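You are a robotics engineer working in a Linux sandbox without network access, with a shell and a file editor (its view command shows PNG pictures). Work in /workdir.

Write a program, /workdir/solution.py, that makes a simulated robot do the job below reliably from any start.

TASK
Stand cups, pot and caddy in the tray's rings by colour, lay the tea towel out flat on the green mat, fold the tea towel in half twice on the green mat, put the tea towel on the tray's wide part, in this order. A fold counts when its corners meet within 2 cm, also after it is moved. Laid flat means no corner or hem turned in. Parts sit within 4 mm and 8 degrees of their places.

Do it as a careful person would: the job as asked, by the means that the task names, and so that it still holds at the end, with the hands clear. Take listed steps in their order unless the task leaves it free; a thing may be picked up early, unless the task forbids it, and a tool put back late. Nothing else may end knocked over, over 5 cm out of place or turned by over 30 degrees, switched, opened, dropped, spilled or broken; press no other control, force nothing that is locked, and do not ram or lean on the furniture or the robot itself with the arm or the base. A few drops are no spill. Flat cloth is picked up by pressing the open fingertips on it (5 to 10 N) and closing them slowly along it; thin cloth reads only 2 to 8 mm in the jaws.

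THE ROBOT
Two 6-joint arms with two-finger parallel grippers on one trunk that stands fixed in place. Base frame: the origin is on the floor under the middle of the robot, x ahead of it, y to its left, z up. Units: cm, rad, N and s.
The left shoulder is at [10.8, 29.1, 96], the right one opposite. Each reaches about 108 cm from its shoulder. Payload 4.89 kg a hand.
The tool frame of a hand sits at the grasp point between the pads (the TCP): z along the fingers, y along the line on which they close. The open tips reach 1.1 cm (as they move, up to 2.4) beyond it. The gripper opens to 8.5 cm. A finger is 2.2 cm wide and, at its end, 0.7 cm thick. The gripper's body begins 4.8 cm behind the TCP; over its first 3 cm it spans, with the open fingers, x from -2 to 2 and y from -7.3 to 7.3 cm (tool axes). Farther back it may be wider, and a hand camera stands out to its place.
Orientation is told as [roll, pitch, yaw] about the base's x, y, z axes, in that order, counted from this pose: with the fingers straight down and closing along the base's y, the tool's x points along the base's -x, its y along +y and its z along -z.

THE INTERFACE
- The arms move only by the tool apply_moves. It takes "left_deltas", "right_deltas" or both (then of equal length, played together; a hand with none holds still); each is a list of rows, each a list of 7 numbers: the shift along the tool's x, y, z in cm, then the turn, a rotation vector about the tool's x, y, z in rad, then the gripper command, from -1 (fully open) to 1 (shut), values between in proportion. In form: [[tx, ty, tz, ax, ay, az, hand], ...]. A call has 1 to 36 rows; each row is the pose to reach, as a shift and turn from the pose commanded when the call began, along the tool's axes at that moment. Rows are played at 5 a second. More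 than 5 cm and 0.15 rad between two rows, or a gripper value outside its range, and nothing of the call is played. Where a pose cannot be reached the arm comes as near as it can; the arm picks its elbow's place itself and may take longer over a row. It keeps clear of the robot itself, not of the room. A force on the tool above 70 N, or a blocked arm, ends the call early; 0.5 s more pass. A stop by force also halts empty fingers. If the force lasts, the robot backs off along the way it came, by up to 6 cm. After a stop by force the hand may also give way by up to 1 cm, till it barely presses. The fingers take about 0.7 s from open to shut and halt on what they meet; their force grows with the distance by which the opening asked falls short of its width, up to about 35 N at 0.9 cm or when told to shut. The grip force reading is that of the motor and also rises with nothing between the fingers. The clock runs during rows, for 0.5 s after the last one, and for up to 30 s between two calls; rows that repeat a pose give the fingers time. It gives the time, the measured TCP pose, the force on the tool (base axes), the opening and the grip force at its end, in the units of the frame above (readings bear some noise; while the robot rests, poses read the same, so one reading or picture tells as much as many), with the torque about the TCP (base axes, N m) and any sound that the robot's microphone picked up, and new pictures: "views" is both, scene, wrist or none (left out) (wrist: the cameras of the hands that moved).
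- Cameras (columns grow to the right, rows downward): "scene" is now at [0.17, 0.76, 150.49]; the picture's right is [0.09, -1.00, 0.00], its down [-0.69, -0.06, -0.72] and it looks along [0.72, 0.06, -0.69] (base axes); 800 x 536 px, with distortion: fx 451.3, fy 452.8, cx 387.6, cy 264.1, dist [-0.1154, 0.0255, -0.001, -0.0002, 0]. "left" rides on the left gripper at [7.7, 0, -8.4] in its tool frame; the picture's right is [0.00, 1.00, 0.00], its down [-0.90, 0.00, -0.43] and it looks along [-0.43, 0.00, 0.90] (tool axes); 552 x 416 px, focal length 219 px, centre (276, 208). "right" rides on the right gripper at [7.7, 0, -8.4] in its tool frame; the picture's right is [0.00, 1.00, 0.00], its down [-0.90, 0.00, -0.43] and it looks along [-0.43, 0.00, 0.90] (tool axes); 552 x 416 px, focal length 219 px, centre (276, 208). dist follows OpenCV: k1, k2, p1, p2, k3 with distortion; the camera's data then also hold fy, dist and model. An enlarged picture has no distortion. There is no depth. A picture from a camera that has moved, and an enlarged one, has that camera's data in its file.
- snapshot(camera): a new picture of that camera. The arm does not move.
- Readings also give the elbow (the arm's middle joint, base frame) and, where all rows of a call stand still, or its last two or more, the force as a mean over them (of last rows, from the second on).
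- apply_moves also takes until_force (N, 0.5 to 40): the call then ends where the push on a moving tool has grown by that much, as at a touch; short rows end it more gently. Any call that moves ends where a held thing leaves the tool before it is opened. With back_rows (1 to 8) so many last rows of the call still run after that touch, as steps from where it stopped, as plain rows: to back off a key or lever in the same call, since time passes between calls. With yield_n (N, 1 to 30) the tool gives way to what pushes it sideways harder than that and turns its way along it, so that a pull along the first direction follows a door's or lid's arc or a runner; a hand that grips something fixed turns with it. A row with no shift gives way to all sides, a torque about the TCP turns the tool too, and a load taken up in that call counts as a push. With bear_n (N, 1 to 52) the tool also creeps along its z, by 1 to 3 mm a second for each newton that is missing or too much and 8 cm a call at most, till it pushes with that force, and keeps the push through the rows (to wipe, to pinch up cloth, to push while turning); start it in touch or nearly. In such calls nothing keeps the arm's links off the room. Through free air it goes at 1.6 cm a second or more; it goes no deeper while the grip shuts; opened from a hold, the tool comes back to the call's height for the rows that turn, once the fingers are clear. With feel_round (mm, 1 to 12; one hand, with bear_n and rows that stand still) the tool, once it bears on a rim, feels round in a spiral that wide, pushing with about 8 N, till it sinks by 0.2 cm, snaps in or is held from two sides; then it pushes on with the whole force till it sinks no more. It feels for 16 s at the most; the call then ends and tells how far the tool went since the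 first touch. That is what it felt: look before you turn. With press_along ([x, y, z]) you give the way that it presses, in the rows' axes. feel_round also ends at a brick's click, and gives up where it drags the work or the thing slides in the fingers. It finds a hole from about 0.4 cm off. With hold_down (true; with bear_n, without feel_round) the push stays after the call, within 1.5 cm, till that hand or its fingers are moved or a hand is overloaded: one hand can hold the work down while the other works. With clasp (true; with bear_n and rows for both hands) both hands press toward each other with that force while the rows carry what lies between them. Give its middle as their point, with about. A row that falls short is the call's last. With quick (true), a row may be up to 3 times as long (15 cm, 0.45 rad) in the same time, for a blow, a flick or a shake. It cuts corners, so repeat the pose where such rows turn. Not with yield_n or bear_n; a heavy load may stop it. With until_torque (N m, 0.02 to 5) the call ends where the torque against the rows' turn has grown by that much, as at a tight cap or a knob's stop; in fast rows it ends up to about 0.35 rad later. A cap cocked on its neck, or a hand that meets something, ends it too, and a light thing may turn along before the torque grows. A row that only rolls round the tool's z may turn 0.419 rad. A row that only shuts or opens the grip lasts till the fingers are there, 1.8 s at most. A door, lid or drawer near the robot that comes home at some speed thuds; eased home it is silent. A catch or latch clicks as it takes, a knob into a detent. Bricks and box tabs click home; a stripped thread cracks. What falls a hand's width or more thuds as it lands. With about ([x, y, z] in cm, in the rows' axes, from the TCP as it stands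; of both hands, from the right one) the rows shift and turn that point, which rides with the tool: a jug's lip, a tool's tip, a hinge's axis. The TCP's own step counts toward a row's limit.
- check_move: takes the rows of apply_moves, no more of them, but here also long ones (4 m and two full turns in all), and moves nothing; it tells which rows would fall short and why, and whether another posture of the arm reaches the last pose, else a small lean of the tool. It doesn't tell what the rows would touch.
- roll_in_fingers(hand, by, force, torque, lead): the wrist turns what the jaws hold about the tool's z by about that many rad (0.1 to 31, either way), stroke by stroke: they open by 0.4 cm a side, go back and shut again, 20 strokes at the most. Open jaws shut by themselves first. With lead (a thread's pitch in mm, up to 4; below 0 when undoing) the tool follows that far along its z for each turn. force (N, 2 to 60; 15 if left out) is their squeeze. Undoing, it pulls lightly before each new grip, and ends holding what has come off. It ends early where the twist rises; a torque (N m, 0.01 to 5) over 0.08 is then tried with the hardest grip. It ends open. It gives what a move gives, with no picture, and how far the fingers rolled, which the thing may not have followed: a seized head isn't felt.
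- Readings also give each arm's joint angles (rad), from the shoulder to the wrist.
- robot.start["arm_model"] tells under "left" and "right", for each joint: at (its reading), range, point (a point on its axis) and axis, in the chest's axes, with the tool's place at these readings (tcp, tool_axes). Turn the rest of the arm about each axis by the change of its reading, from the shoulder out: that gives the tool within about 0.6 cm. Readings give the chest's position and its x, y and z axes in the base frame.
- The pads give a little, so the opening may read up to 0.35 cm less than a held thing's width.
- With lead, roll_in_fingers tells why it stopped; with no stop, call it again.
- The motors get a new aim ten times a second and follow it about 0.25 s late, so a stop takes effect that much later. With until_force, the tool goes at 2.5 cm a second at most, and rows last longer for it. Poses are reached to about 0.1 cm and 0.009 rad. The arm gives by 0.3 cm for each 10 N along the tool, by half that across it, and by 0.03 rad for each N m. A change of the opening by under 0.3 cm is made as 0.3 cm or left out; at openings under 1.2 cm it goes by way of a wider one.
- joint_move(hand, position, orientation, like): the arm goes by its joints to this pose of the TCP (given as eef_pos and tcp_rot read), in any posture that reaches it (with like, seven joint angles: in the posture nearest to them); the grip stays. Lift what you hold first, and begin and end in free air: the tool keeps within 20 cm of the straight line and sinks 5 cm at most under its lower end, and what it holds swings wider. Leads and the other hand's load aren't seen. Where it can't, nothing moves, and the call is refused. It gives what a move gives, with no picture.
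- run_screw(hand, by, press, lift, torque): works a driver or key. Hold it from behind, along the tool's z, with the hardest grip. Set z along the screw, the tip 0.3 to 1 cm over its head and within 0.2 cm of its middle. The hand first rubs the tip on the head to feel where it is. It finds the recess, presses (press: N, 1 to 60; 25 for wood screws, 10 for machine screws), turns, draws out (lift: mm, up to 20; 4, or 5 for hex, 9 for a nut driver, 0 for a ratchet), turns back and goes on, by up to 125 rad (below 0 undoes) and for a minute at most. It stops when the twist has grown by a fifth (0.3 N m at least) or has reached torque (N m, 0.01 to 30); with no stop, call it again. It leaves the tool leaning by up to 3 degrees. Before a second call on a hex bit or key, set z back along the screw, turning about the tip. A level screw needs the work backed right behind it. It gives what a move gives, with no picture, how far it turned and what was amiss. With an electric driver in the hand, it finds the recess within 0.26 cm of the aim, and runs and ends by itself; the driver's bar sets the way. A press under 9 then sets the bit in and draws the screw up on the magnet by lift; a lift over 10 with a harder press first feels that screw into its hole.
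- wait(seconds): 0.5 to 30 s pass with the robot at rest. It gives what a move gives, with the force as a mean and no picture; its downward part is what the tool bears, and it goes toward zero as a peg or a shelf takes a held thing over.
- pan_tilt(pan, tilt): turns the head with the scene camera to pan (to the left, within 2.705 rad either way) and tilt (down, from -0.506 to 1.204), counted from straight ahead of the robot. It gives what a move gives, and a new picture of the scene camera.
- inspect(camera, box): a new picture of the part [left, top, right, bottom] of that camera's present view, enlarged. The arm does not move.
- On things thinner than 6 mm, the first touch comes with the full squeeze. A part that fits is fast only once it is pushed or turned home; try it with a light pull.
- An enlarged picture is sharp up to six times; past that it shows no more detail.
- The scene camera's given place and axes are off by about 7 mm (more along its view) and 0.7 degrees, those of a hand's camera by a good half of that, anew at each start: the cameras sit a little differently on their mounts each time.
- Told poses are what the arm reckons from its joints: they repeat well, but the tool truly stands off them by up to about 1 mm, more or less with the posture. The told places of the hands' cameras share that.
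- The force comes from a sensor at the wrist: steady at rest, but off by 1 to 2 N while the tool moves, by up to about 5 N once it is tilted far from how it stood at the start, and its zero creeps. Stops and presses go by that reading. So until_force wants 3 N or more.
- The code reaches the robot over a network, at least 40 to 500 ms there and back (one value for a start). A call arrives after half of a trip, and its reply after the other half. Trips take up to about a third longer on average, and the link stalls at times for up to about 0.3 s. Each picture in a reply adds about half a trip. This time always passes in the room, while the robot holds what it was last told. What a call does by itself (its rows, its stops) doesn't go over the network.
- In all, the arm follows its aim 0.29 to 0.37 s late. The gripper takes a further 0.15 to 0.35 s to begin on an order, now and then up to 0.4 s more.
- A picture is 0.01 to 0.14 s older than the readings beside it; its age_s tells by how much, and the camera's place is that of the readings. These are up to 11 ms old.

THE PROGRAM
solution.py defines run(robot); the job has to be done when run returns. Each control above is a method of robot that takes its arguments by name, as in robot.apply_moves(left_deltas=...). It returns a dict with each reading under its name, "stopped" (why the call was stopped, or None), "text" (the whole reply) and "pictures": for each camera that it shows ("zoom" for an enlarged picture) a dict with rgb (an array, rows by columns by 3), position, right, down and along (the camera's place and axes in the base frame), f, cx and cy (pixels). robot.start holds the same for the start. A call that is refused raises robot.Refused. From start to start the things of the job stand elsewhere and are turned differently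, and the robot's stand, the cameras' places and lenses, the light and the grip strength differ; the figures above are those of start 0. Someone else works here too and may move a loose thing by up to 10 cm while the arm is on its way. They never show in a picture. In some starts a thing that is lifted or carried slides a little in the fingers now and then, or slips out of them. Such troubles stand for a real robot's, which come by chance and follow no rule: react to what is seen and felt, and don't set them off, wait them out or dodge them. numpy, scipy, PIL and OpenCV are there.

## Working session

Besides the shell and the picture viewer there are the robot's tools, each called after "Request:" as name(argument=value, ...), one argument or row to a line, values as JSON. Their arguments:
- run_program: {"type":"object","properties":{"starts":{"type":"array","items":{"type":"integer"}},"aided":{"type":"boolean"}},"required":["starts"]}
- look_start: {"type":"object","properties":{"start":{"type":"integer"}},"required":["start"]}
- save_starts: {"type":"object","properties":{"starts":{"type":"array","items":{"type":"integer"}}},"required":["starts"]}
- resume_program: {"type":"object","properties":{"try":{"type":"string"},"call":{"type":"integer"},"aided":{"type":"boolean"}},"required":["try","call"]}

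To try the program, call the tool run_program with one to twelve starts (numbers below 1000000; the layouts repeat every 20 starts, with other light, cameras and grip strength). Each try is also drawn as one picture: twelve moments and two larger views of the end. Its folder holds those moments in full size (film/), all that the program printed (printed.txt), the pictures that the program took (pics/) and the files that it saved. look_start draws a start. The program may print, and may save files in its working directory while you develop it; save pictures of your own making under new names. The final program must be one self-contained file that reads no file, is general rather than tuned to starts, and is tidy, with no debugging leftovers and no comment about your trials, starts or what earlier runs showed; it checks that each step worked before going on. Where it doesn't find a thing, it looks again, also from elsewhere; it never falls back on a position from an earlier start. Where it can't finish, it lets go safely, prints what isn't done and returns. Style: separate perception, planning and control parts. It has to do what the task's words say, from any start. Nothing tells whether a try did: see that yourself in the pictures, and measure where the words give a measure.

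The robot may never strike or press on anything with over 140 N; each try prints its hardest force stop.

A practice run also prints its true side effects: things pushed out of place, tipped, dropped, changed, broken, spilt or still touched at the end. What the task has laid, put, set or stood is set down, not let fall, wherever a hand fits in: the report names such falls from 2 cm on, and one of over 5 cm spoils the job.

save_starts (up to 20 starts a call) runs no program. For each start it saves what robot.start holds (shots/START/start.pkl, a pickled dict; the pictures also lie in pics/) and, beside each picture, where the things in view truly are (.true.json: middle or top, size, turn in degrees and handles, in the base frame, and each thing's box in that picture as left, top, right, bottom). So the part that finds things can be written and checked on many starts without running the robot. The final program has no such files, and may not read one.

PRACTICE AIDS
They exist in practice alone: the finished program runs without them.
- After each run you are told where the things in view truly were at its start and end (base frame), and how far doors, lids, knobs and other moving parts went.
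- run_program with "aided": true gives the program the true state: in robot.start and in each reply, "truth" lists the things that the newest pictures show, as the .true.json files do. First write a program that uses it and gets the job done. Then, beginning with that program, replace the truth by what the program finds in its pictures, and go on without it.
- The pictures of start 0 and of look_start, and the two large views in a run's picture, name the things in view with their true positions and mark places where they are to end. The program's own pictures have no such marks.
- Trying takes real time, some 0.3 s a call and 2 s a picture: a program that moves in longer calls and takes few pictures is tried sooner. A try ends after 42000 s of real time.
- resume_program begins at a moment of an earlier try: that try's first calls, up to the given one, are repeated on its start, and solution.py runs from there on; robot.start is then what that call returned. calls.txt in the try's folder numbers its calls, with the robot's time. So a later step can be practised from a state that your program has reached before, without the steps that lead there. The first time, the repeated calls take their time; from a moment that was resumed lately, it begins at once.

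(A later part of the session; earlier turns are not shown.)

```bash
cd /workdir; wc -l src/*.py; cat build.sh
```

```text
    17 src/00_head.py
   195 src/10_geometry.py
   144 src/20_camera.py
   131 src/22_mat.py
   132 src/24_outlines.py
   367 src/26_things.py
   191 src/30_towel.py
   122 src/40_reach.py
   195 src/42_grasps.py
   151 src/44_pinches.py
    87 src/45_strokes.py
   110 src/46_tracks.py
    92 src/47_tow.py
   149 src/60_rig.py
   119 src/62_cloth.py
   108 src/70_table.py
   230 src/72_tea_set.py
   116 src/74_towel.py
   112 src/75_flat.py
   164 src/76_folds.py
    34 src/90_run.py
  2966 total
#!/bin/bash
# ./build.sh -> final solution.py ; ./build.sh dev [extra.py] -> with logging wrapper
cd /workdir
cat src/*.py > solution.py
if [ "$1" = dev ]; then
  sed '/^#EXTRA#/,$d' exp/dev.py >> solution.py
  shift; for f in "$@"; do cat "$f" >> solution.py; done
  sed '1,/^#EXTRA#/d' exp/dev.py >> solution.py
fi
python3 -m py_compile solution.py && wc -l solution.py; rm -rf __pycache__
```

```bash
cd /workdir; cat src/40_reach.py src/42_grasps.py; cat tmp/t87.py
```

```text
# ======================================================================================
# Planning: what the arms reach, and the hand's shape
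# ======================================================================================

HANDS = ("left", "right")
CAMERA_PLACE = np.array([7.7, 0.0, -8.4])
CAMERA_AXES = np.array([[0.0, 1.0, 0.0], [-0.903, 0.0, -0.43], [-0.43, 0.0, 0.903]])
CAMERA_AIM = np.array([-0.243, 0.0, 0.97])
FINGER_HALF_WIDTH, FINGER_THICKNESS = 1.1, 0.75
NEAREST_TIP_X = 46.0  # any nearer, and a hand that points ahead has its wrist at the trunk


class Trouble(Exception):
    """A step cannot go on as it was planned."""


class Arm:
    """Which poses one arm can take, from the robot's description of its joints."""

    def __init__(self, start, hand):
        model = start["arm_model"][hand]
        points, axes = np.array(model["point"], float), np.array(model["axis"], float)
        tcp, fingers = np.array(model["tcp"], float), np.array(model["tool_axes"][2], float)
        links = np.diff(points[[1, 3, 4]], axis=0)
        self.base = points[0] + start["chest position"]
        self.span = np.linalg.norm(np.cross(links, axes[1]), axis=1).sum()
        self.wrist_length = abs((points[6] - points[5]) @ axes[5])
        self.hand_length = (tcp - points[5]) @ fingers
        self.side_offset = (tcp - self.hand_length * fingers - points[0]) @ axes[1]
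        self.roll_limit = model["range"][6][1] - 0.15
        self.turns_yaw = np.array([axes[0, 2], 0, 0, 0, 0, 0, axes[6, 2]])

    def rough_yaw(self, joint_angles):
        """The hand's yaw with its whole turns, which the orientation alone doesn't tell."""
        return float(self.turns_yaw @ joint_angles)

    def outward(self, place):
        return unit(place[:2] - self.base[:2])

    def wrist_at(self, pose):
        """Where the forearm meets the wrist, and the azimuth at which the arm reaches out."""
        fingers = pose.axes[:, 2]
        wrist = pose.position - self.hand_length * fingers
        offset = wrist - self.base
        azimuth = angle_of(offset) - math.asin(self.side_offset / max(math.hypot(*offset[:2]), 20))
        return wrist - self.wrist_length * unit(np.cross(fingers, hinge_at(azimuth))), azimuth

    def reaches(self, pose, spare=1.2):
        forearm_end, azimuth = self.wrist_at(pose)
        stretch = np.linalg.norm(np.cross(forearm_end - self.base, hinge_at(azimuth)))
        return stretch < self.span - spare and abs(pose.yaw - azimuth) < self.roll_limit

    def shape_at(self, pose, opening):
        """The hand and the wrist as balls: their centres and radii."""
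        (centres, radii), (forearm_end, azimuth) = hand_shape(opening), self.wrist_at(pose)
        housing = forearm_end - np.outer((0.0, self.side_offset), hinge_at(azimuth))
        return np.vstack([pose.place_of(centres), housing]), np.r_[radii, 6.0, 6.0]

    def placing(self, tool_point, place, yaw, lean=(0.0, 0.0)):
        """The pose that puts a tool point at a place, leaned outward as far as that takes."""
        for extra in np.arange(0.0, 1.2, 0.04):
            pose = Pose.placing(tool_point, place, yaw, lean + extra * self.outward(place))
            if self.reaches(pose):
                return pose
        raise Trouble(f"{np.round(place)} is out of reach")

    def eased(self, pose):
        """The pose itself or, if it is a little too far, leaned outward about the fingertips."""
        if self.reaches(pose, 0.7):
            return pose
        return self.placing(SHUT_TIP, pose.place_of(SHUT_TIP), pose.yaw, pose.lean)

    def viewpoint(self, target, standoff, yaw=0.0, tilt=0.0, lean=(0.0, 0.0)):
        """A pose from which the hand's camera has the target in view, clear of the fingers."""
        return self.placing(CAMERA_PLACE + standoff * CAMERA_AIM, target, yaw, tilt * heading(yaw) + lean)


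def hinge_at(azimuth):
    """The direction of the shoulder's and the elbow's axes."""
    return at_height(left_of(heading(azimuth)), 0.0)


def tip_reach(opening):
    """How far the fingertips stand out beyond the TCP."""
    return math.sqrt(5.7 ** 2 - (opening / 2 - 0.5) ** 2) - 3.3


SHUT_TIP = tip_reach(0.0) * UP


@functools.lru_cache
def hand_shape(opening):
    """The hand as balls in tool axes: their centres and radii."""
    tip, inner = tip_reach(opening), opening / 2
    balls = [(x, side * (inner + y), tip - back, 0.0) for side in (-1, 1)
             for x in (-FINGER_HALF_WIDTH, 0.0, FINGER_HALF_WIDTH)
             for y in (0.0, FINGER_THICKNESS) for back in (0.0, 1.2, 2.4, 3.6)]
    balls += [(x, side * (inner + y), tip - back, 0.7) for side in (-1, 1) for x in (-0.7, 0.7)
              for y, back in ((1.0, 4.4), (1.8, 5.4), (2.4, 6.8))]
    balls += [(0.0, y, -6.8, 2.0) for y in np.linspace(-inner - 1, inner + 1, 5)]
    balls += [(0.0, 0.0, z, 4.2) for z in (-11.0, -15.0, -19.0)] + [(0.0, 0.0, -24.0, 6.0)]
    balls += [(CAMERA_PLACE[0], y, CAMERA_PLACE[2] - 1.0, 2.8) for y in (-1.0, 1.0)]
    balls = np.array(balls)
    return balls[:, :3], balls[:, 3]


def path_rows(paths, pace):
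    """Poses for each row along the hands' paths, evenly spaced and gentle at both ends."""
    rows = {hand: [] for hand in paths}
    legs = len(next(iter(paths.values()))) - 1
    for leg in range(legs):
        ends = {hand: path[leg:leg + 2] for hand, path in paths.items()}
        count = math.ceil(max(max(distance(a.position, b.position) / pace, a.turn_to(b) / 0.14)
                              for a, b in ends.values()) + 1e-6)
        marks = list(np.arange(1.0, count + 1))
        if count > 1:
            marks = [0.4] * (leg == 0) + marks[:-1] + [count - 0.4] * (leg == legs - 1) + marks[-1:]
        for hand, (a, b) in ends.items():
            rows[hand] += [a.toward(b, mark / count) for mark in marks]
    return rows


# ======================================================================================
# Planning: how to carry a round thing
# ======================================================================================

PAD_POINT = np.array([0.0, 0.0, 0.9])
CARRY_HEIGHT = 7.2
PICK_GAP, RELEASE_GAP, SQUEEZE = 1.6, 0.6, 0.7


@dataclass
class Grasp:
    """How a thing sits in the jaws: its middle in tool axes, and the angle about the closing line
    by which the fingers lean from its axis."""
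    middle: np.ndarray
    lean: float

    @classmethod
    def planned(cls, kind, lean, shallow):
        """Pads at about half height, with the fingertips well above the thing's foot."""
        sine, cosine = math.sin(lean), math.cos(lean)
        above_middle = 1.95 + cosine + FINGER_HALF_WIDTH * abs(sine) - kind.height / 2
        return cls(PAD_POINT + shallow * UP + above_middle * np.array([sine, 0.0, cosine]), lean)

    @classmethod
    def seen(cls, thing, pose):
        x, _, z = -thing.axis @ pose.axes
        return cls((thing.middle - pose.position) @ pose.axes, math.atan2(x, z))

    def held(self, kind, pose):
        """The thing that a hand at this pose holds."""
        return Thing.around(kind, pose.place_of(self.middle),
                            -pose.axes @ (math.sin(self.lean), 0.0, math.cos(self.lean)))

    def pose(self, thing, spin):
        """The pose of a hand that holds the thing; spin is its yaw, were the thing upright."""
        axes = turn(thing.tilt * unit(np.cross(UP, thing.axis))) @ Pose(UP, spin, self.lean * heading(spin)).axes
        return Pose.from_axes(thing.middle - axes @ self.middle, axes, spin)


def drawn_up(pose, height):
    """The pose raised in the plane of its jaws, so that they slide off what is between them."""
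    way = UP - pose.axes[2, 1] * pose.axes[:, 1]
    return pose.shifted(height * way / way[2])


class Obstacles:
    """The tray, the things and the heaped towel; the window sill beyond farthest_x, and whatever
    may stand on the table beyond farthest_y."""

    def __init__(self, tray, things, towel_spots, farthest_x, farthest_y):
        self.tray, self.farthest_x, self.farthest_y = tray, farthest_x, farthest_y
        self.posts = np.array([[*(thing.middle + step * thing.axis)[:2], thing.kind.radius, thing.top_z]
                               for thing in things for step in (-1.6, 1.6)]).reshape(-1, 4)
        self.soft_posts = np.array([[*spot, 1.5, tray.table_z + 5.0]
                                    for spot in towel_spots]).reshape(-1, 4)

    @staticmethod
    def room(aside, above):
        return np.hypot(np.maximum(aside, 0), np.maximum(above, 0)) + np.minimum(
            np.maximum(aside, above), 0)

    def room_to_posts(self, posts, centres, radii):
        aside = np.linalg.norm(centres[:, None, :2] - posts[:, :2], axis=2) - posts[:, 2]
        room = self.room(aside, centres[:, 2:] - posts[:, 3]) - np.reshape(radii, (-1, 1))
        return room.min(initial=math.inf)

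    def room_round(self, spots, radius, posts=None):
        """How near something of that radius at any of the spots comes to a thing, seen from above."""
        return self.room_to_posts(self.posts if posts is None else posts,
                                  at_height(np.atleast_2d(spots), 0.0), radius)

    def carried(self, thing):
        """The thing at the height at which it is carried over them."""
        return thing.lifted_to(self.tray.table_z + CARRY_HEIGHT)

    def room_for_hand(self, pose, opening):
        centres, radii = hand_shape(opening)
        return self.room_to_posts(self.posts, pose.place_of(centres), radii)

    def leave_room_for(self, pinch):
        """Whether a hand that pinches cloth is clear of the things and of the tray's walls."""
        return (self.tray.room_to_walls(pinch.spot) > pinch.opening / 2 + 1.3
                and self.room_for_hand(pinch.pose, pinch.opening) > 0.5)

    def crowding(self, centres, radii):
        """A cost for how near some balls come to anything; infinite where they would touch."""
        heights = centres[:, 2] - self.tray.table_z
        to_walls = self.room(self.tray.room_to_walls(centres), heights - Tray.HEIGHT)
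        to_ground = heights - Tray.FLOOR * (self.tray.footprint.margin(centres) > 0)
        to_sill = self.room(self.farthest_x - centres[:, 0], 15.0 - heights)
        to_beyond = self.room(self.farthest_y - centres[:, 1], heights - 18.0)
        to_flats = (np.min([to_walls, to_ground, to_sill, to_beyond], axis=0) - radii).min()
        to_things = self.room_to_posts(self.posts, centres, radii)
        if min(to_things, to_flats) < 0.25:
            return math.inf
        return (0.5 / min(to_things, 1.8) + 0.1 / min(to_flats, 0.6)
                + 0.15 * max(0.0, -self.room_to_posts(self.soft_posts, centres, radii)))


@dataclass
class Carry:
    """A thing's way to a goal: the grasp, and the hand's spin at either end."""
    thing: Thing
    goal: Thing
    obstacles: Obstacles
    grasp: Grasp
    pick_spin: float
    goal_spin: float
    cost: float = 0.0

    @property
    def way_back(self):
        return Carry(self.goal, self.thing, self.obstacles, self.grasp, self.goal_spin, self.pick_spin)

    def path(self, arm):
        """The hand's poses from over the thing's place to over its goal, round the other things."""
        def pose_at(via):
            share = distance(first, via) / max(distance(first, via) + distance(via, last), 1.0)
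            return start.toward(end, share).shifted(at_height(via - first - share * (last - first), 0.0))

        def cost(via):
            spots, pose = np.vstack([np.linspace(first, via, 16), np.linspace(via, last, 16)]), pose_at(via)
            overlap = max(0.0, 0.5 - self.obstacles.room_round(spots, self.thing.kind.radius))
            free = arm.reaches(pose) and self.obstacles.crowding(*arm.shape_at(pose, FULLY_OPEN)) < math.inf
            return distance(first, via) + distance(via, last) + 12.0 * overlap + 100.0 * (not free)

        start, end = (self.grasp.pose(self.obstacles.carried(thing), spin)
                      for thing, spin in ((self.thing, self.pick_spin), (self.goal, self.goal_spin)))
        first, last = self.thing.middle[:2], self.goal.middle[:2]
        return [start, pose_at(min((first + last) / 2 + square_of_shifts(18.0, 3.0)[:, :2], key=cost)), end]


def spin_costs(arm, grasp, thing, gap, obstacles):
    """The spins with which a hand can have that grasp on a thing and lift it, each with its cost."""
    rise = obstacles.carried(thing).foot[2] - thing.foot[2]
    for spin in np.arange(-20, 21) * math.pi / 20 + math.remainder(angle_of(thing.axis), math.pi / 20):
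        pose = grasp.pose(thing, spin)
        lean, roll = np.linalg.norm(pose.lean), abs(pose.axes[2, 1])
        if lean < 1.15 and roll < 0.6 and all(arm.reaches(drawn_up(pose, z), 1.5) for z in (0.0, rise)):
            cost = obstacles.crowding(*arm.shape_at(pose, 2 * thing.kind.radius + gap))
            if cost < math.inf:
                yield spin, cost + 0.6 * lean ** 2 + roll + 0.04 * abs(spin)


def plan_carry(arm, thing, goal, obstacles):
    """The cheapest way to bring a thing to a goal, or None."""
    def least_cost(lean, shallow):
        return 0.5 * shallow + 0.6 * sum((abs(lean) - end.tilt) ** 2 for end in (thing, goal))

    if obstacles.room_round(goal.middle, thing.kind.radius) < 0.0:
        return None
    best = None
    for lean, shallow in sorted(itertools.product(np.arange(-2.6, 2.61, 0.1), (0.0, 0.6)),
                                key=lambda pair: least_cost(*pair)):
        if least_cost(lean, shallow) > (best.cost - 0.9 if best else 2.5):
            break
        grasp = Grasp.planned(thing.kind, lean, shallow)
        ends = itertools.product(spin_costs(arm, grasp, thing, PICK_GAP, obstacles),
                                 spin_costs(arm, grasp, goal, RELEASE_GAP, obstacles))
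        best = cheapest([best] + [
            Carry(thing, goal, obstacles, grasp, first, last, 0.5 * shallow + a + b + 0.06 * abs(first - last))
            for (first, a), (last, b) in ends])
    return best


def cheapest(plans):
    return min(filter(None, plans), key=lambda plan: plan.cost, default=None)


def close_viewpoints(arm, thing, obstacles):
    """Up to three poses that show a thing from close by, each from another side."""
    poses = []
    for yaw in (-1.2, 0.0, 1.2):
        options = (arm.viewpoint(thing.middle, 24.0, yaw, 0.1, lean * AHEAD) for lean in (0.0, 0.3, 0.6))
        poses += itertools.islice((pose for pose in options
                                   if obstacles.crowding(*arm.shape_at(pose, FULLY_OPEN)) < math.inf), 1)
    return poses


def plan_aside(arm, thing, spots, obstacles):
    """A way to stand a thing on the freest of some spots, or None. If the hand can't stand it up
    in one go, it lays it there with its foot pointing away, as it can take it best."""
    spot = max(spots, key=lambda spot: min(10.0, obstacles.room_round(spot, 0.0),
                                           obstacles.room_round(spot, 0.0, obstacles.soft_posts)))
    standing, lying = (Thing.around(thing.kind, at_height(spot, 0.0), axis).lifted_to(obstacles.tray.table_z)
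                       for axis in (UP, at_height(-arm.outward(spot), 0.0)))
    return plan_carry(arm, thing, standing, obstacles) or plan_carry(arm, thing, lying, obstacles)


def ring_order(arm, tray):
    """The rings along their row from the far end on, so that the hand needn't reach over any."""
    far_first = distance(tray.seat(0), arm.base) > distance(tray.seat(3), arm.base)
    return (0, 1, 2, 3) if far_first else (3, 2, 1, 0)
# plans on all layouts from the truth; then random tipped things
exec(open('/workdir/tmp/load.py').read())
NM={'small tea cup':CUP,'sugar pot':POT,'tea caddy':CADDY}
def scene(L):
    st=pickle.load(open(f'/workdir/shots/{L}/start.pkl','rb')); T={}
    for f in glob.glob(f'/workdir/shots/{L}/pics/*scene*.true.json'): T=json.load(open(f))['things']
    g=lambda n:[t for t in T if t['name']==n][0]; z=72.03
    table=Table(z,Rectangle(np.array(g('green mat')['top'][:2]),LEFTWARD,54.0,52.0)); t=g('tea tray'); w=g("tray's wide part")
    tray=Tray(np.array(t['centre'][:2]),angle_of(np.array(w['top'][:2])-t['centre'][:2]),z)
    things=[Thing(NM[t['name']],np.r_[t['centre'][:2],z],UP) for t in T if t['name'] in NM]
    c=np.array(g('tea towel')['centre'][:2]); spots=c+square_of_shifts(6,3)[:,:2]*(0.7,1.5)
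    return Arm(st,'left'),table,tray,things,spots
if __name__=='__main__' and len(sys.argv)>1:
  for L in range(int(sys.argv[1]),20,2):
    for kinds in ([CUP,CUP,POT,CADDY],[CADDY,POT,CUP,CUP]):
        arm,table,tray,things,spots=scene(L); ts=TeaSet(table,tray,kinds,things,spots); out=[]; t0=time.time()
        for ring in ring_order(arm,tray):
            goal=Thing(kinds[ring],tray.seat(ring),UP)
            c=cheapest(plan_carry(arm,t,goal,ts.obstacles_for(t)) for t in ts.loose if t.kind is goal.kind)
            if not c: out.append('NONE'); continue
            p=c.path(arm); det=distance(p[0].position,p[1].position)+distance(p[1].position,p[2].position)-distance(p[0].position,p[2].position)
            out.append(f"{c.cost:.1f} l{c.grasp.lean:+.1f} y{c.pick_spin:+.1f} {c.goal_spin:+.1f} d{det:.0f}{'' if arm.reaches(p[1]) else '!'}"); c.thing.foot=goal.foot
        print(L,len(things),'%.0fs'%(time.time()-t0),' | '.join(out),flush=True)
```

```bash
cd /workdir; cat src/70_table.py src/72_tea_set.py
```

```text
# ======================================================================================
# The job: getting to know the table
# ======================================================================================

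@dataclass
class Table:
    z: float
    mat: Rectangle
    edge_x: float = None

    @property
    def clear_z(self):
        """The height at which a hand passes over everything on the table."""
        return self.z + 13.0

    @property
    def near_x(self):
        return self.mat.centre[0] - self.mat.width / 2

    @property
    def farthest_x(self):
        """How far ahead a raised hand may go: the window sill juts out over the table's back."""
        return self.mat.centre[0] + self.mat.width / 2 - 3.0

    @property
    def left_y(self):
        return self.mat.centre[1] + self.mat.length / 2

    @property
    def tray_side(self):
        """The corners of the region that holds the tray, the things and the heaped towel."""
        return self.mat.centre + (-32.0, 0.0), self.mat.centre + (32.0, 75.0)

    @property
    def other_side(self):
        return self.mat.centre + (-34.0, -50.0), self.mat.centre + (34.0, 0.0)


def locate_mat(rig, variant):
    """The table with its rough height, and the head's view of it."""
    place = ((60.0, -15.0), (68.0, -35.0), (62.0, 0.0))[variant % 3]
    rig.move({"left": [PARKED["left"]], "right": [Pose(at_height(place, 108.0))]})
    from_hand = rig.look("right")
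    rig.park(HANDS)
    if variant:
        rig.turn_head(0.15 * (-1) ** variant, 0.8)
    from_head = rig.look("scene")
    z = guess_table_height(from_head, from_hand)
    mat = z and find_mat(from_head, z)
    if not mat:
        raise Trouble("the green mat was not found")
    return Table(z, mat), from_head


def touch_table(rig, table):
    """The table's exact height, felt with the fingertips on the mat."""
    def tip_at(z):
        return Pose.placing(tip_reach(3.0) * UP, at_height(table.mat.point(-0.3, 0.4), z), 0.0, (0, 0))

    rig.preset(["right"], 3.0)
    rig.go("right", tip_at(max(table.z + 15, rig.tip("right")[2] - 15)))
    if not rig.go_until_touch("right", tip_at(table.z - 10), pace=0.45):
        raise Trouble("the table was not felt under the mat")
    z = rig.tip("right")[2]
    rig.rise(["right"], z + 15)
    return z


def calibrate_cameras(rig, table, variant):
    """Finds each camera's colour cast and true mounting, and with them the exact table."""
    targets = {"right": table.mat.point(-0.4, 0.45), "left": table.mat.point(0.75, 0.4)}
    pictures = {hand: [] for hand in targets}
    rig.preset(HANDS, FULLY_OPEN)
    for standoff, yaw, tilt in ((36, 1.1, -0.15), (30, 0.4, 0.4), (44, 0.0, 0.0), (38, -1.1, -0.1)):
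        rig.move({hand: [rig.arms[hand].viewpoint(at_height(target, table.z), standoff + 2 * variant,
                                                  yaw, tilt)] for hand, target in targets.items()})
        for hand in targets:
            pictures[hand].append(rig.picture(hand))
    rig.park(HANDS)
    pictures["scene"] = [rig.picture("scene", at_height(table.mat.corners(3.0), table.z))]
    mat = table.mat
    for camera, shots in pictures.items():
        opening = FULLY_OPEN if camera in HANDS else None
        white = table_white([View(shot, opening=opening) for shot in shots], mat, table.z)
        mount, mat, misfit = calibrate_mount(shots, white, opening, mat, table.z)
        if misfit > 1.0:
            raise Trouble(f"the {camera} camera does not show the mat's edges clearly")
        rig.whites[camera], rig.mounts[camera] = white, mount
    edge_x = table_edge_x([rig.view("right", shot) for shot in pictures["right"]], mat, table.z)
    if edge_x is None:
        raise Trouble("the table's near edge was not found")
    return Table(table.z, mat, edge_x)


def measure_table(rig):
    """Finds the table and the mat and calibrates the cameras; from other places if need be."""
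    for variant in range(4):
        try:
            table, view = locate_mat(rig, variant)
            table.z = touch_table(rig, table)
            table.mat = find_mat(view, table.z) or table.mat
            return calibrate_cameras(rig, table, variant)
        except Trouble as trouble:
            print(f"Looking again: {trouble}.")
            rig.rise(HANDS, PARKED["right"].position[2])
    raise Trouble("the table and the mat could not be measured")


# ======================================================================================
# The job: cups, pot and caddy into their rings
# ======================================================================================

@dataclass
class TeaSet:
    """The tray, the kind that each ring is meant for, and the things that were found."""
    table: Table
    tray: Tray
    kinds: list
    things: list
    towel_spots: np.ndarray

    def seated(self, ring):
        return next((thing for thing in self.things if thing.kind is self.kinds[ring] and thing.tilt < 0.1
                     and distance(thing.foot[:2], self.tray.seat(ring)[:2]) < 0.45), None)

    def missing(self, kind):
        return kind.count - sum(thing.kind is kind for thing in self.things)

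    def others(self, thing):
        return [other for other in self.things if other is not thing]

    def obstacles_for(self, thing):
        return Obstacles(self.tray, self.others(thing), self.towel_spots,
                         self.table.farthest_x, self.table.tray_side[1][1] + 3.0)

    @property
    def loose(self):
        seated = [self.seated(ring) for ring in range(4)]
        return [thing for thing in self.things if thing not in seated]


def view_table(rig, middle, corners, variant):
    """Views of a part of the table from the head and from two places of the left hand."""
    swing = 0.35 * (0, 1, -1)[variant % 3]
    rig.park(["left"])
    views = [rig.look("scene", corners)]
    for aside, yaw in ((8.0, swing - 0.5), (-8.0, swing + 0.5)):
        rig.go("left", rig.arms["left"].viewpoint(middle + (0, aside, 0), 38.0, yaw, 0.15))
        views.append(rig.look("left"))
    return views


def view_tray_side(rig, table, variant):
    corners = table.mat.centre + list(itertools.product((-28.0, 30.0), (15.0, 69.0)))
    return view_table(rig, at_height(table.mat.centre + (0.0, 39.0), table.z), at_height(corners, table.z), variant)


def seek_missing(rig, tea_set, views, region):
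    """Looks from close by at the places in a region where missing things may stand or lie."""
    def looked_at(guess):
        close_views = []
        for pose in close_viewpoints(rig.arms["left"], guess, tea_set.obstacles_for(None)):
            rig.go("left", pose)
            close_views.append(rig.look("left"))
        return find_pose(views + close_views, guess, tea_set.tray)

    for kind in filter(tea_set.missing, KINDS):
        found = []
        for guess in find_likely(views, kind, region, tea_set.tray, tea_set.things):
            found = apart(found + [looked_at(guess)])
            if sum(thing.score > 0.58 for thing in found) >= tea_set.missing(kind):
                break
        for thing in found:
            if tea_set.missing(kind) and thing.score > 0.46 and not thing.overlaps(tea_set.things):
                tea_set.things.append(thing)


def survey_tea_set(rig, table, variant, known=None):
    """Finds the tray and the things. Rings that things hide keep the kinds known before."""
    views = view_tray_side(rig, table, variant)
    tray, fit = refine_tray(views, known.tray, known.things) if known else (None, 0.0)
    tray = tray if fit > 0.5 else find_tray(views, *table.tray_side, table.z)
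    kinds = tray and (known.kinds if known else ring_kinds(views, tray))
    if not kinds:
        raise Trouble("the tray and its rings were not found")
    tea_set = TeaSet(table, tray, kinds, find_standing(views, table.tray_side, tray),
                     stripe_spots(views[0], *table.tray_side, table.z + 2.0))
    seek_missing(rig, tea_set, views, table.tray_side)
    if variant % 3 == 2 and any(map(tea_set.missing, KINDS)):
        views = view_table(rig, at_height(table.mat.centre, table.z), at_height(table.mat.corners(4.0), table.z), 0)
        seek_missing(rig, tea_set, views, table.other_side)
    return tea_set


def holds_thing(rig, kind):
    return rig.asked["left"] + 0.15 < rig.opening("left") < 2 * kind.radius + 0.2


def pick_up(rig, carry):
    """Looks at the thing from close by, grips it and lifts it to the carrying height."""
    def raised(height):
        return drawn_up(carry.grasp.pose(thing, carry.pick_spin), height)

    thing, name, width = carry.thing, carry.thing.kind.name, 2 * carry.thing.kind.radius
    rise = carry.obstacles.carried(thing).foot[2] - thing.foot[2]
    rig.preset(["left"], width + PICK_GAP)
    rig.go("left", raised(rise))
    view = rig.look("left")
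    seen = refine_place([view], thing, 1.0)
    if seen.score < 0.25 or colour_share([view], seen)[0] < 0.15:
        raise Trouble(f"the {name} is no longer where it was")
    thing.foot = seen.foot
    if rig.go_until_touch("left", raised(min(rise, 5.0)), raised(0.0), pace=0.5, force=6.0):
        raise Trouble(f"the fingers met something above the {name}")
    rig.grip(["left"], width - SQUEEZE)
    if not holds_thing(rig, thing.kind):
        raise Trouble(f"the {name} is not between the fingers")
    rig.carries_thing = True
    rig.go("left", raised(rise), pace=2.0)


def sight_ring(rig, tea_set, carry):
    """Notes from the hand's camera how the thing sits in the jaws and where the tray stands."""
    view, pose = rig.look("left"), rig.pose("left")
    held = refine_held(view, carry.grasp.held(carry.thing.kind, pose), pose.axes[:, 1])
    if held.score > 0.45:
        carry.grasp = Grasp.seen(held, pose)
    tray, fit = refine_tray([view], tea_set.tray, tea_set.others(carry.thing) + [held], reach=0.6)
    if fit < 0.35:
        raise Trouble("the tray is no longer where it was")
    tea_set.tray = tray


def lower_into_ring(rig, tea_set, carry, ring):
    """Steers the held thing over its ring by sight and lowers it till it stands on the floor."""
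    def over_seat(above):
        return carry.grasp.pose(Thing(kind, tea_set.tray.seat(ring) + above * UP, UP), carry.goal_spin)

    def height():
        return carry.grasp.held(kind, rig.pose("left")).foot[2] - tea_set.tray.floor_z

    kind, arm = carry.thing.kind, rig.arms["left"]
    sight_ring(rig, tea_set, carry)
    crowding = carry.obstacles.crowding(*arm.shape_at(over_seat(0.4), 2 * kind.radius - 0.2))
    if crowding == math.inf or not arm.reaches(over_seat(0.0), 0.3):
        raise Trouble(f"the {kind.name} has shifted in the fingers")
    for _ in range(2):
        rig.go("left", over_seat(6.0), over_seat(1.9), pace=1.5)
        sight_ring(rig, tea_set, carry)
        rig.go_until_touch("left", over_seat(1.3), over_seat(-1.6), pace=0.2)
        if height() > 0.22:
            rig.feel_for_hole("left")
        if height() < 0.35 and holds_thing(rig, kind):
            return
    raise Trouble(f"the {kind.name} does not go into its ring")


def lower_onto_ground(rig, carry):
    rig.go_until_touch("left", carry.grasp.pose(carry.goal.moved(-0.5 * UP), carry.goal_spin), pace=0.4)


def let_go_of(rig, kind):
    rig.grip(["left"], 2 * kind.radius + RELEASE_GAP)
    rig.go("left", drawn_up(rig.pose("left"), CARRY_HEIGHT - Tray.FLOOR), pace=2.0)


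def carry_out(rig, carry, lower):
    """Picks a thing up, brings it over its goal, lowers it and lets go; or else puts it back."""
    pick_up(rig, carry)
    try:
        rig.go("left", *carry.path(rig.arms["left"])[1:], pace=STEADY)
        lower()
    except Trouble:
        if holds_thing(rig, carry.thing.kind):
            path = carry.way_back.path(rig.arms["left"])
            rig.rise(["left"], path[0].position[2])
            rig.go("left", *path[1:], pace=STEADY)
            lower_onto_ground(rig, carry.way_back)
            let_go_of(rig, carry.thing.kind)
        raise
    let_go_of(rig, carry.thing.kind)


def fill_ring(rig, tea_set, ring):
    """Brings a loose thing of the ring's kind into the ring, the handiest one unless one has tipped
    over. Tells whether it could."""
    goal = Thing(tea_set.kinds[ring], tea_set.tray.seat(ring), UP)
    things = [thing for thing in tea_set.loose if thing.kind is goal.kind]
    carry = cheapest(plan_carry(rig.arms["left"], thing, goal, tea_set.obstacles_for(thing))
                     for thing in [thing for thing in things if thing.tilt > 0.1] or things)
    if carry:
        carry_out(rig, carry, lambda: lower_into_ring(rig, tea_set, carry, ring))
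        carry.thing.foot, carry.thing.axis = tea_set.tray.seat(ring), UP
    return carry is not None


def make_way(rig, tea_set, ring):
    """Takes aside onto the mat whatever keeps a ring from being filled: a thing that blocks it or
    has tipped over, else a neighbour of the wanted thing, else that thing itself."""
    def remoteness(thing):
        places = [tea_set.tray.seat(ring)] + [other.middle for other in wanted if other is not thing]
        return min(min(distance(thing.middle[:2], place[:2]) for place in places) + 2.0 * (thing not in loose),
                   5.0 if thing.tilt > 0.1 else 9.5 if thing in wanted else math.inf)

    table, kind, loose = tea_set.table, tea_set.kinds[ring], tea_set.loose
    wanted = [thing for thing in loose if thing.kind is kind]
    spots = np.array([table.near_x, table.left_y]) + list(itertools.product((10, 18, 26), (-6, -12)))
    for thing in sorted(tea_set.things if wanted else [], key=remoteness):
        carry = remoteness(thing) < 10.0 and plan_aside(rig.arms["left"], thing, spots,
                                                        tea_set.obstacles_for(thing))
        if carry:
            return carry_out(rig, carry, lambda: lower_onto_ground(rig, carry))
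    raise Trouble(f"no {kind.name} was found within reach")


def seat_tea_set(rig, table, tea_set=None):
    """Fills the rings until a fresh look shows each thing in its own; returns that look."""
    cleared_for = None
    for attempt in range(16):
        try:
            tea_set = survey_tea_set(rig, table, attempt, tea_set)
            empty = [ring for ring in ring_order(rig.arms["left"], tea_set.tray)
                     if not tea_set.seated(ring)]
            if not empty:
                return tea_set
            for ring in sorted(empty, key=lambda ring: ring != cleared_for):
                if not fill_ring(rig, tea_set, ring):
                    make_way(rig, tea_set, ring)
                    cleared_for = ring
                    break
        except Trouble as trouble:
            print(f"Looking again: {trouble}.")
            rig.grip(["left"], min(max(rig.opening("left"), 2 * CUP.radius) + RELEASE_GAP, FULLY_OPEN))
        rig.rise(["left"], table.z + 22)
        rig.preset(["left"], FULLY_OPEN)
    raise Trouble("not all of the cups, pot and caddy could be stood in their rings")
```

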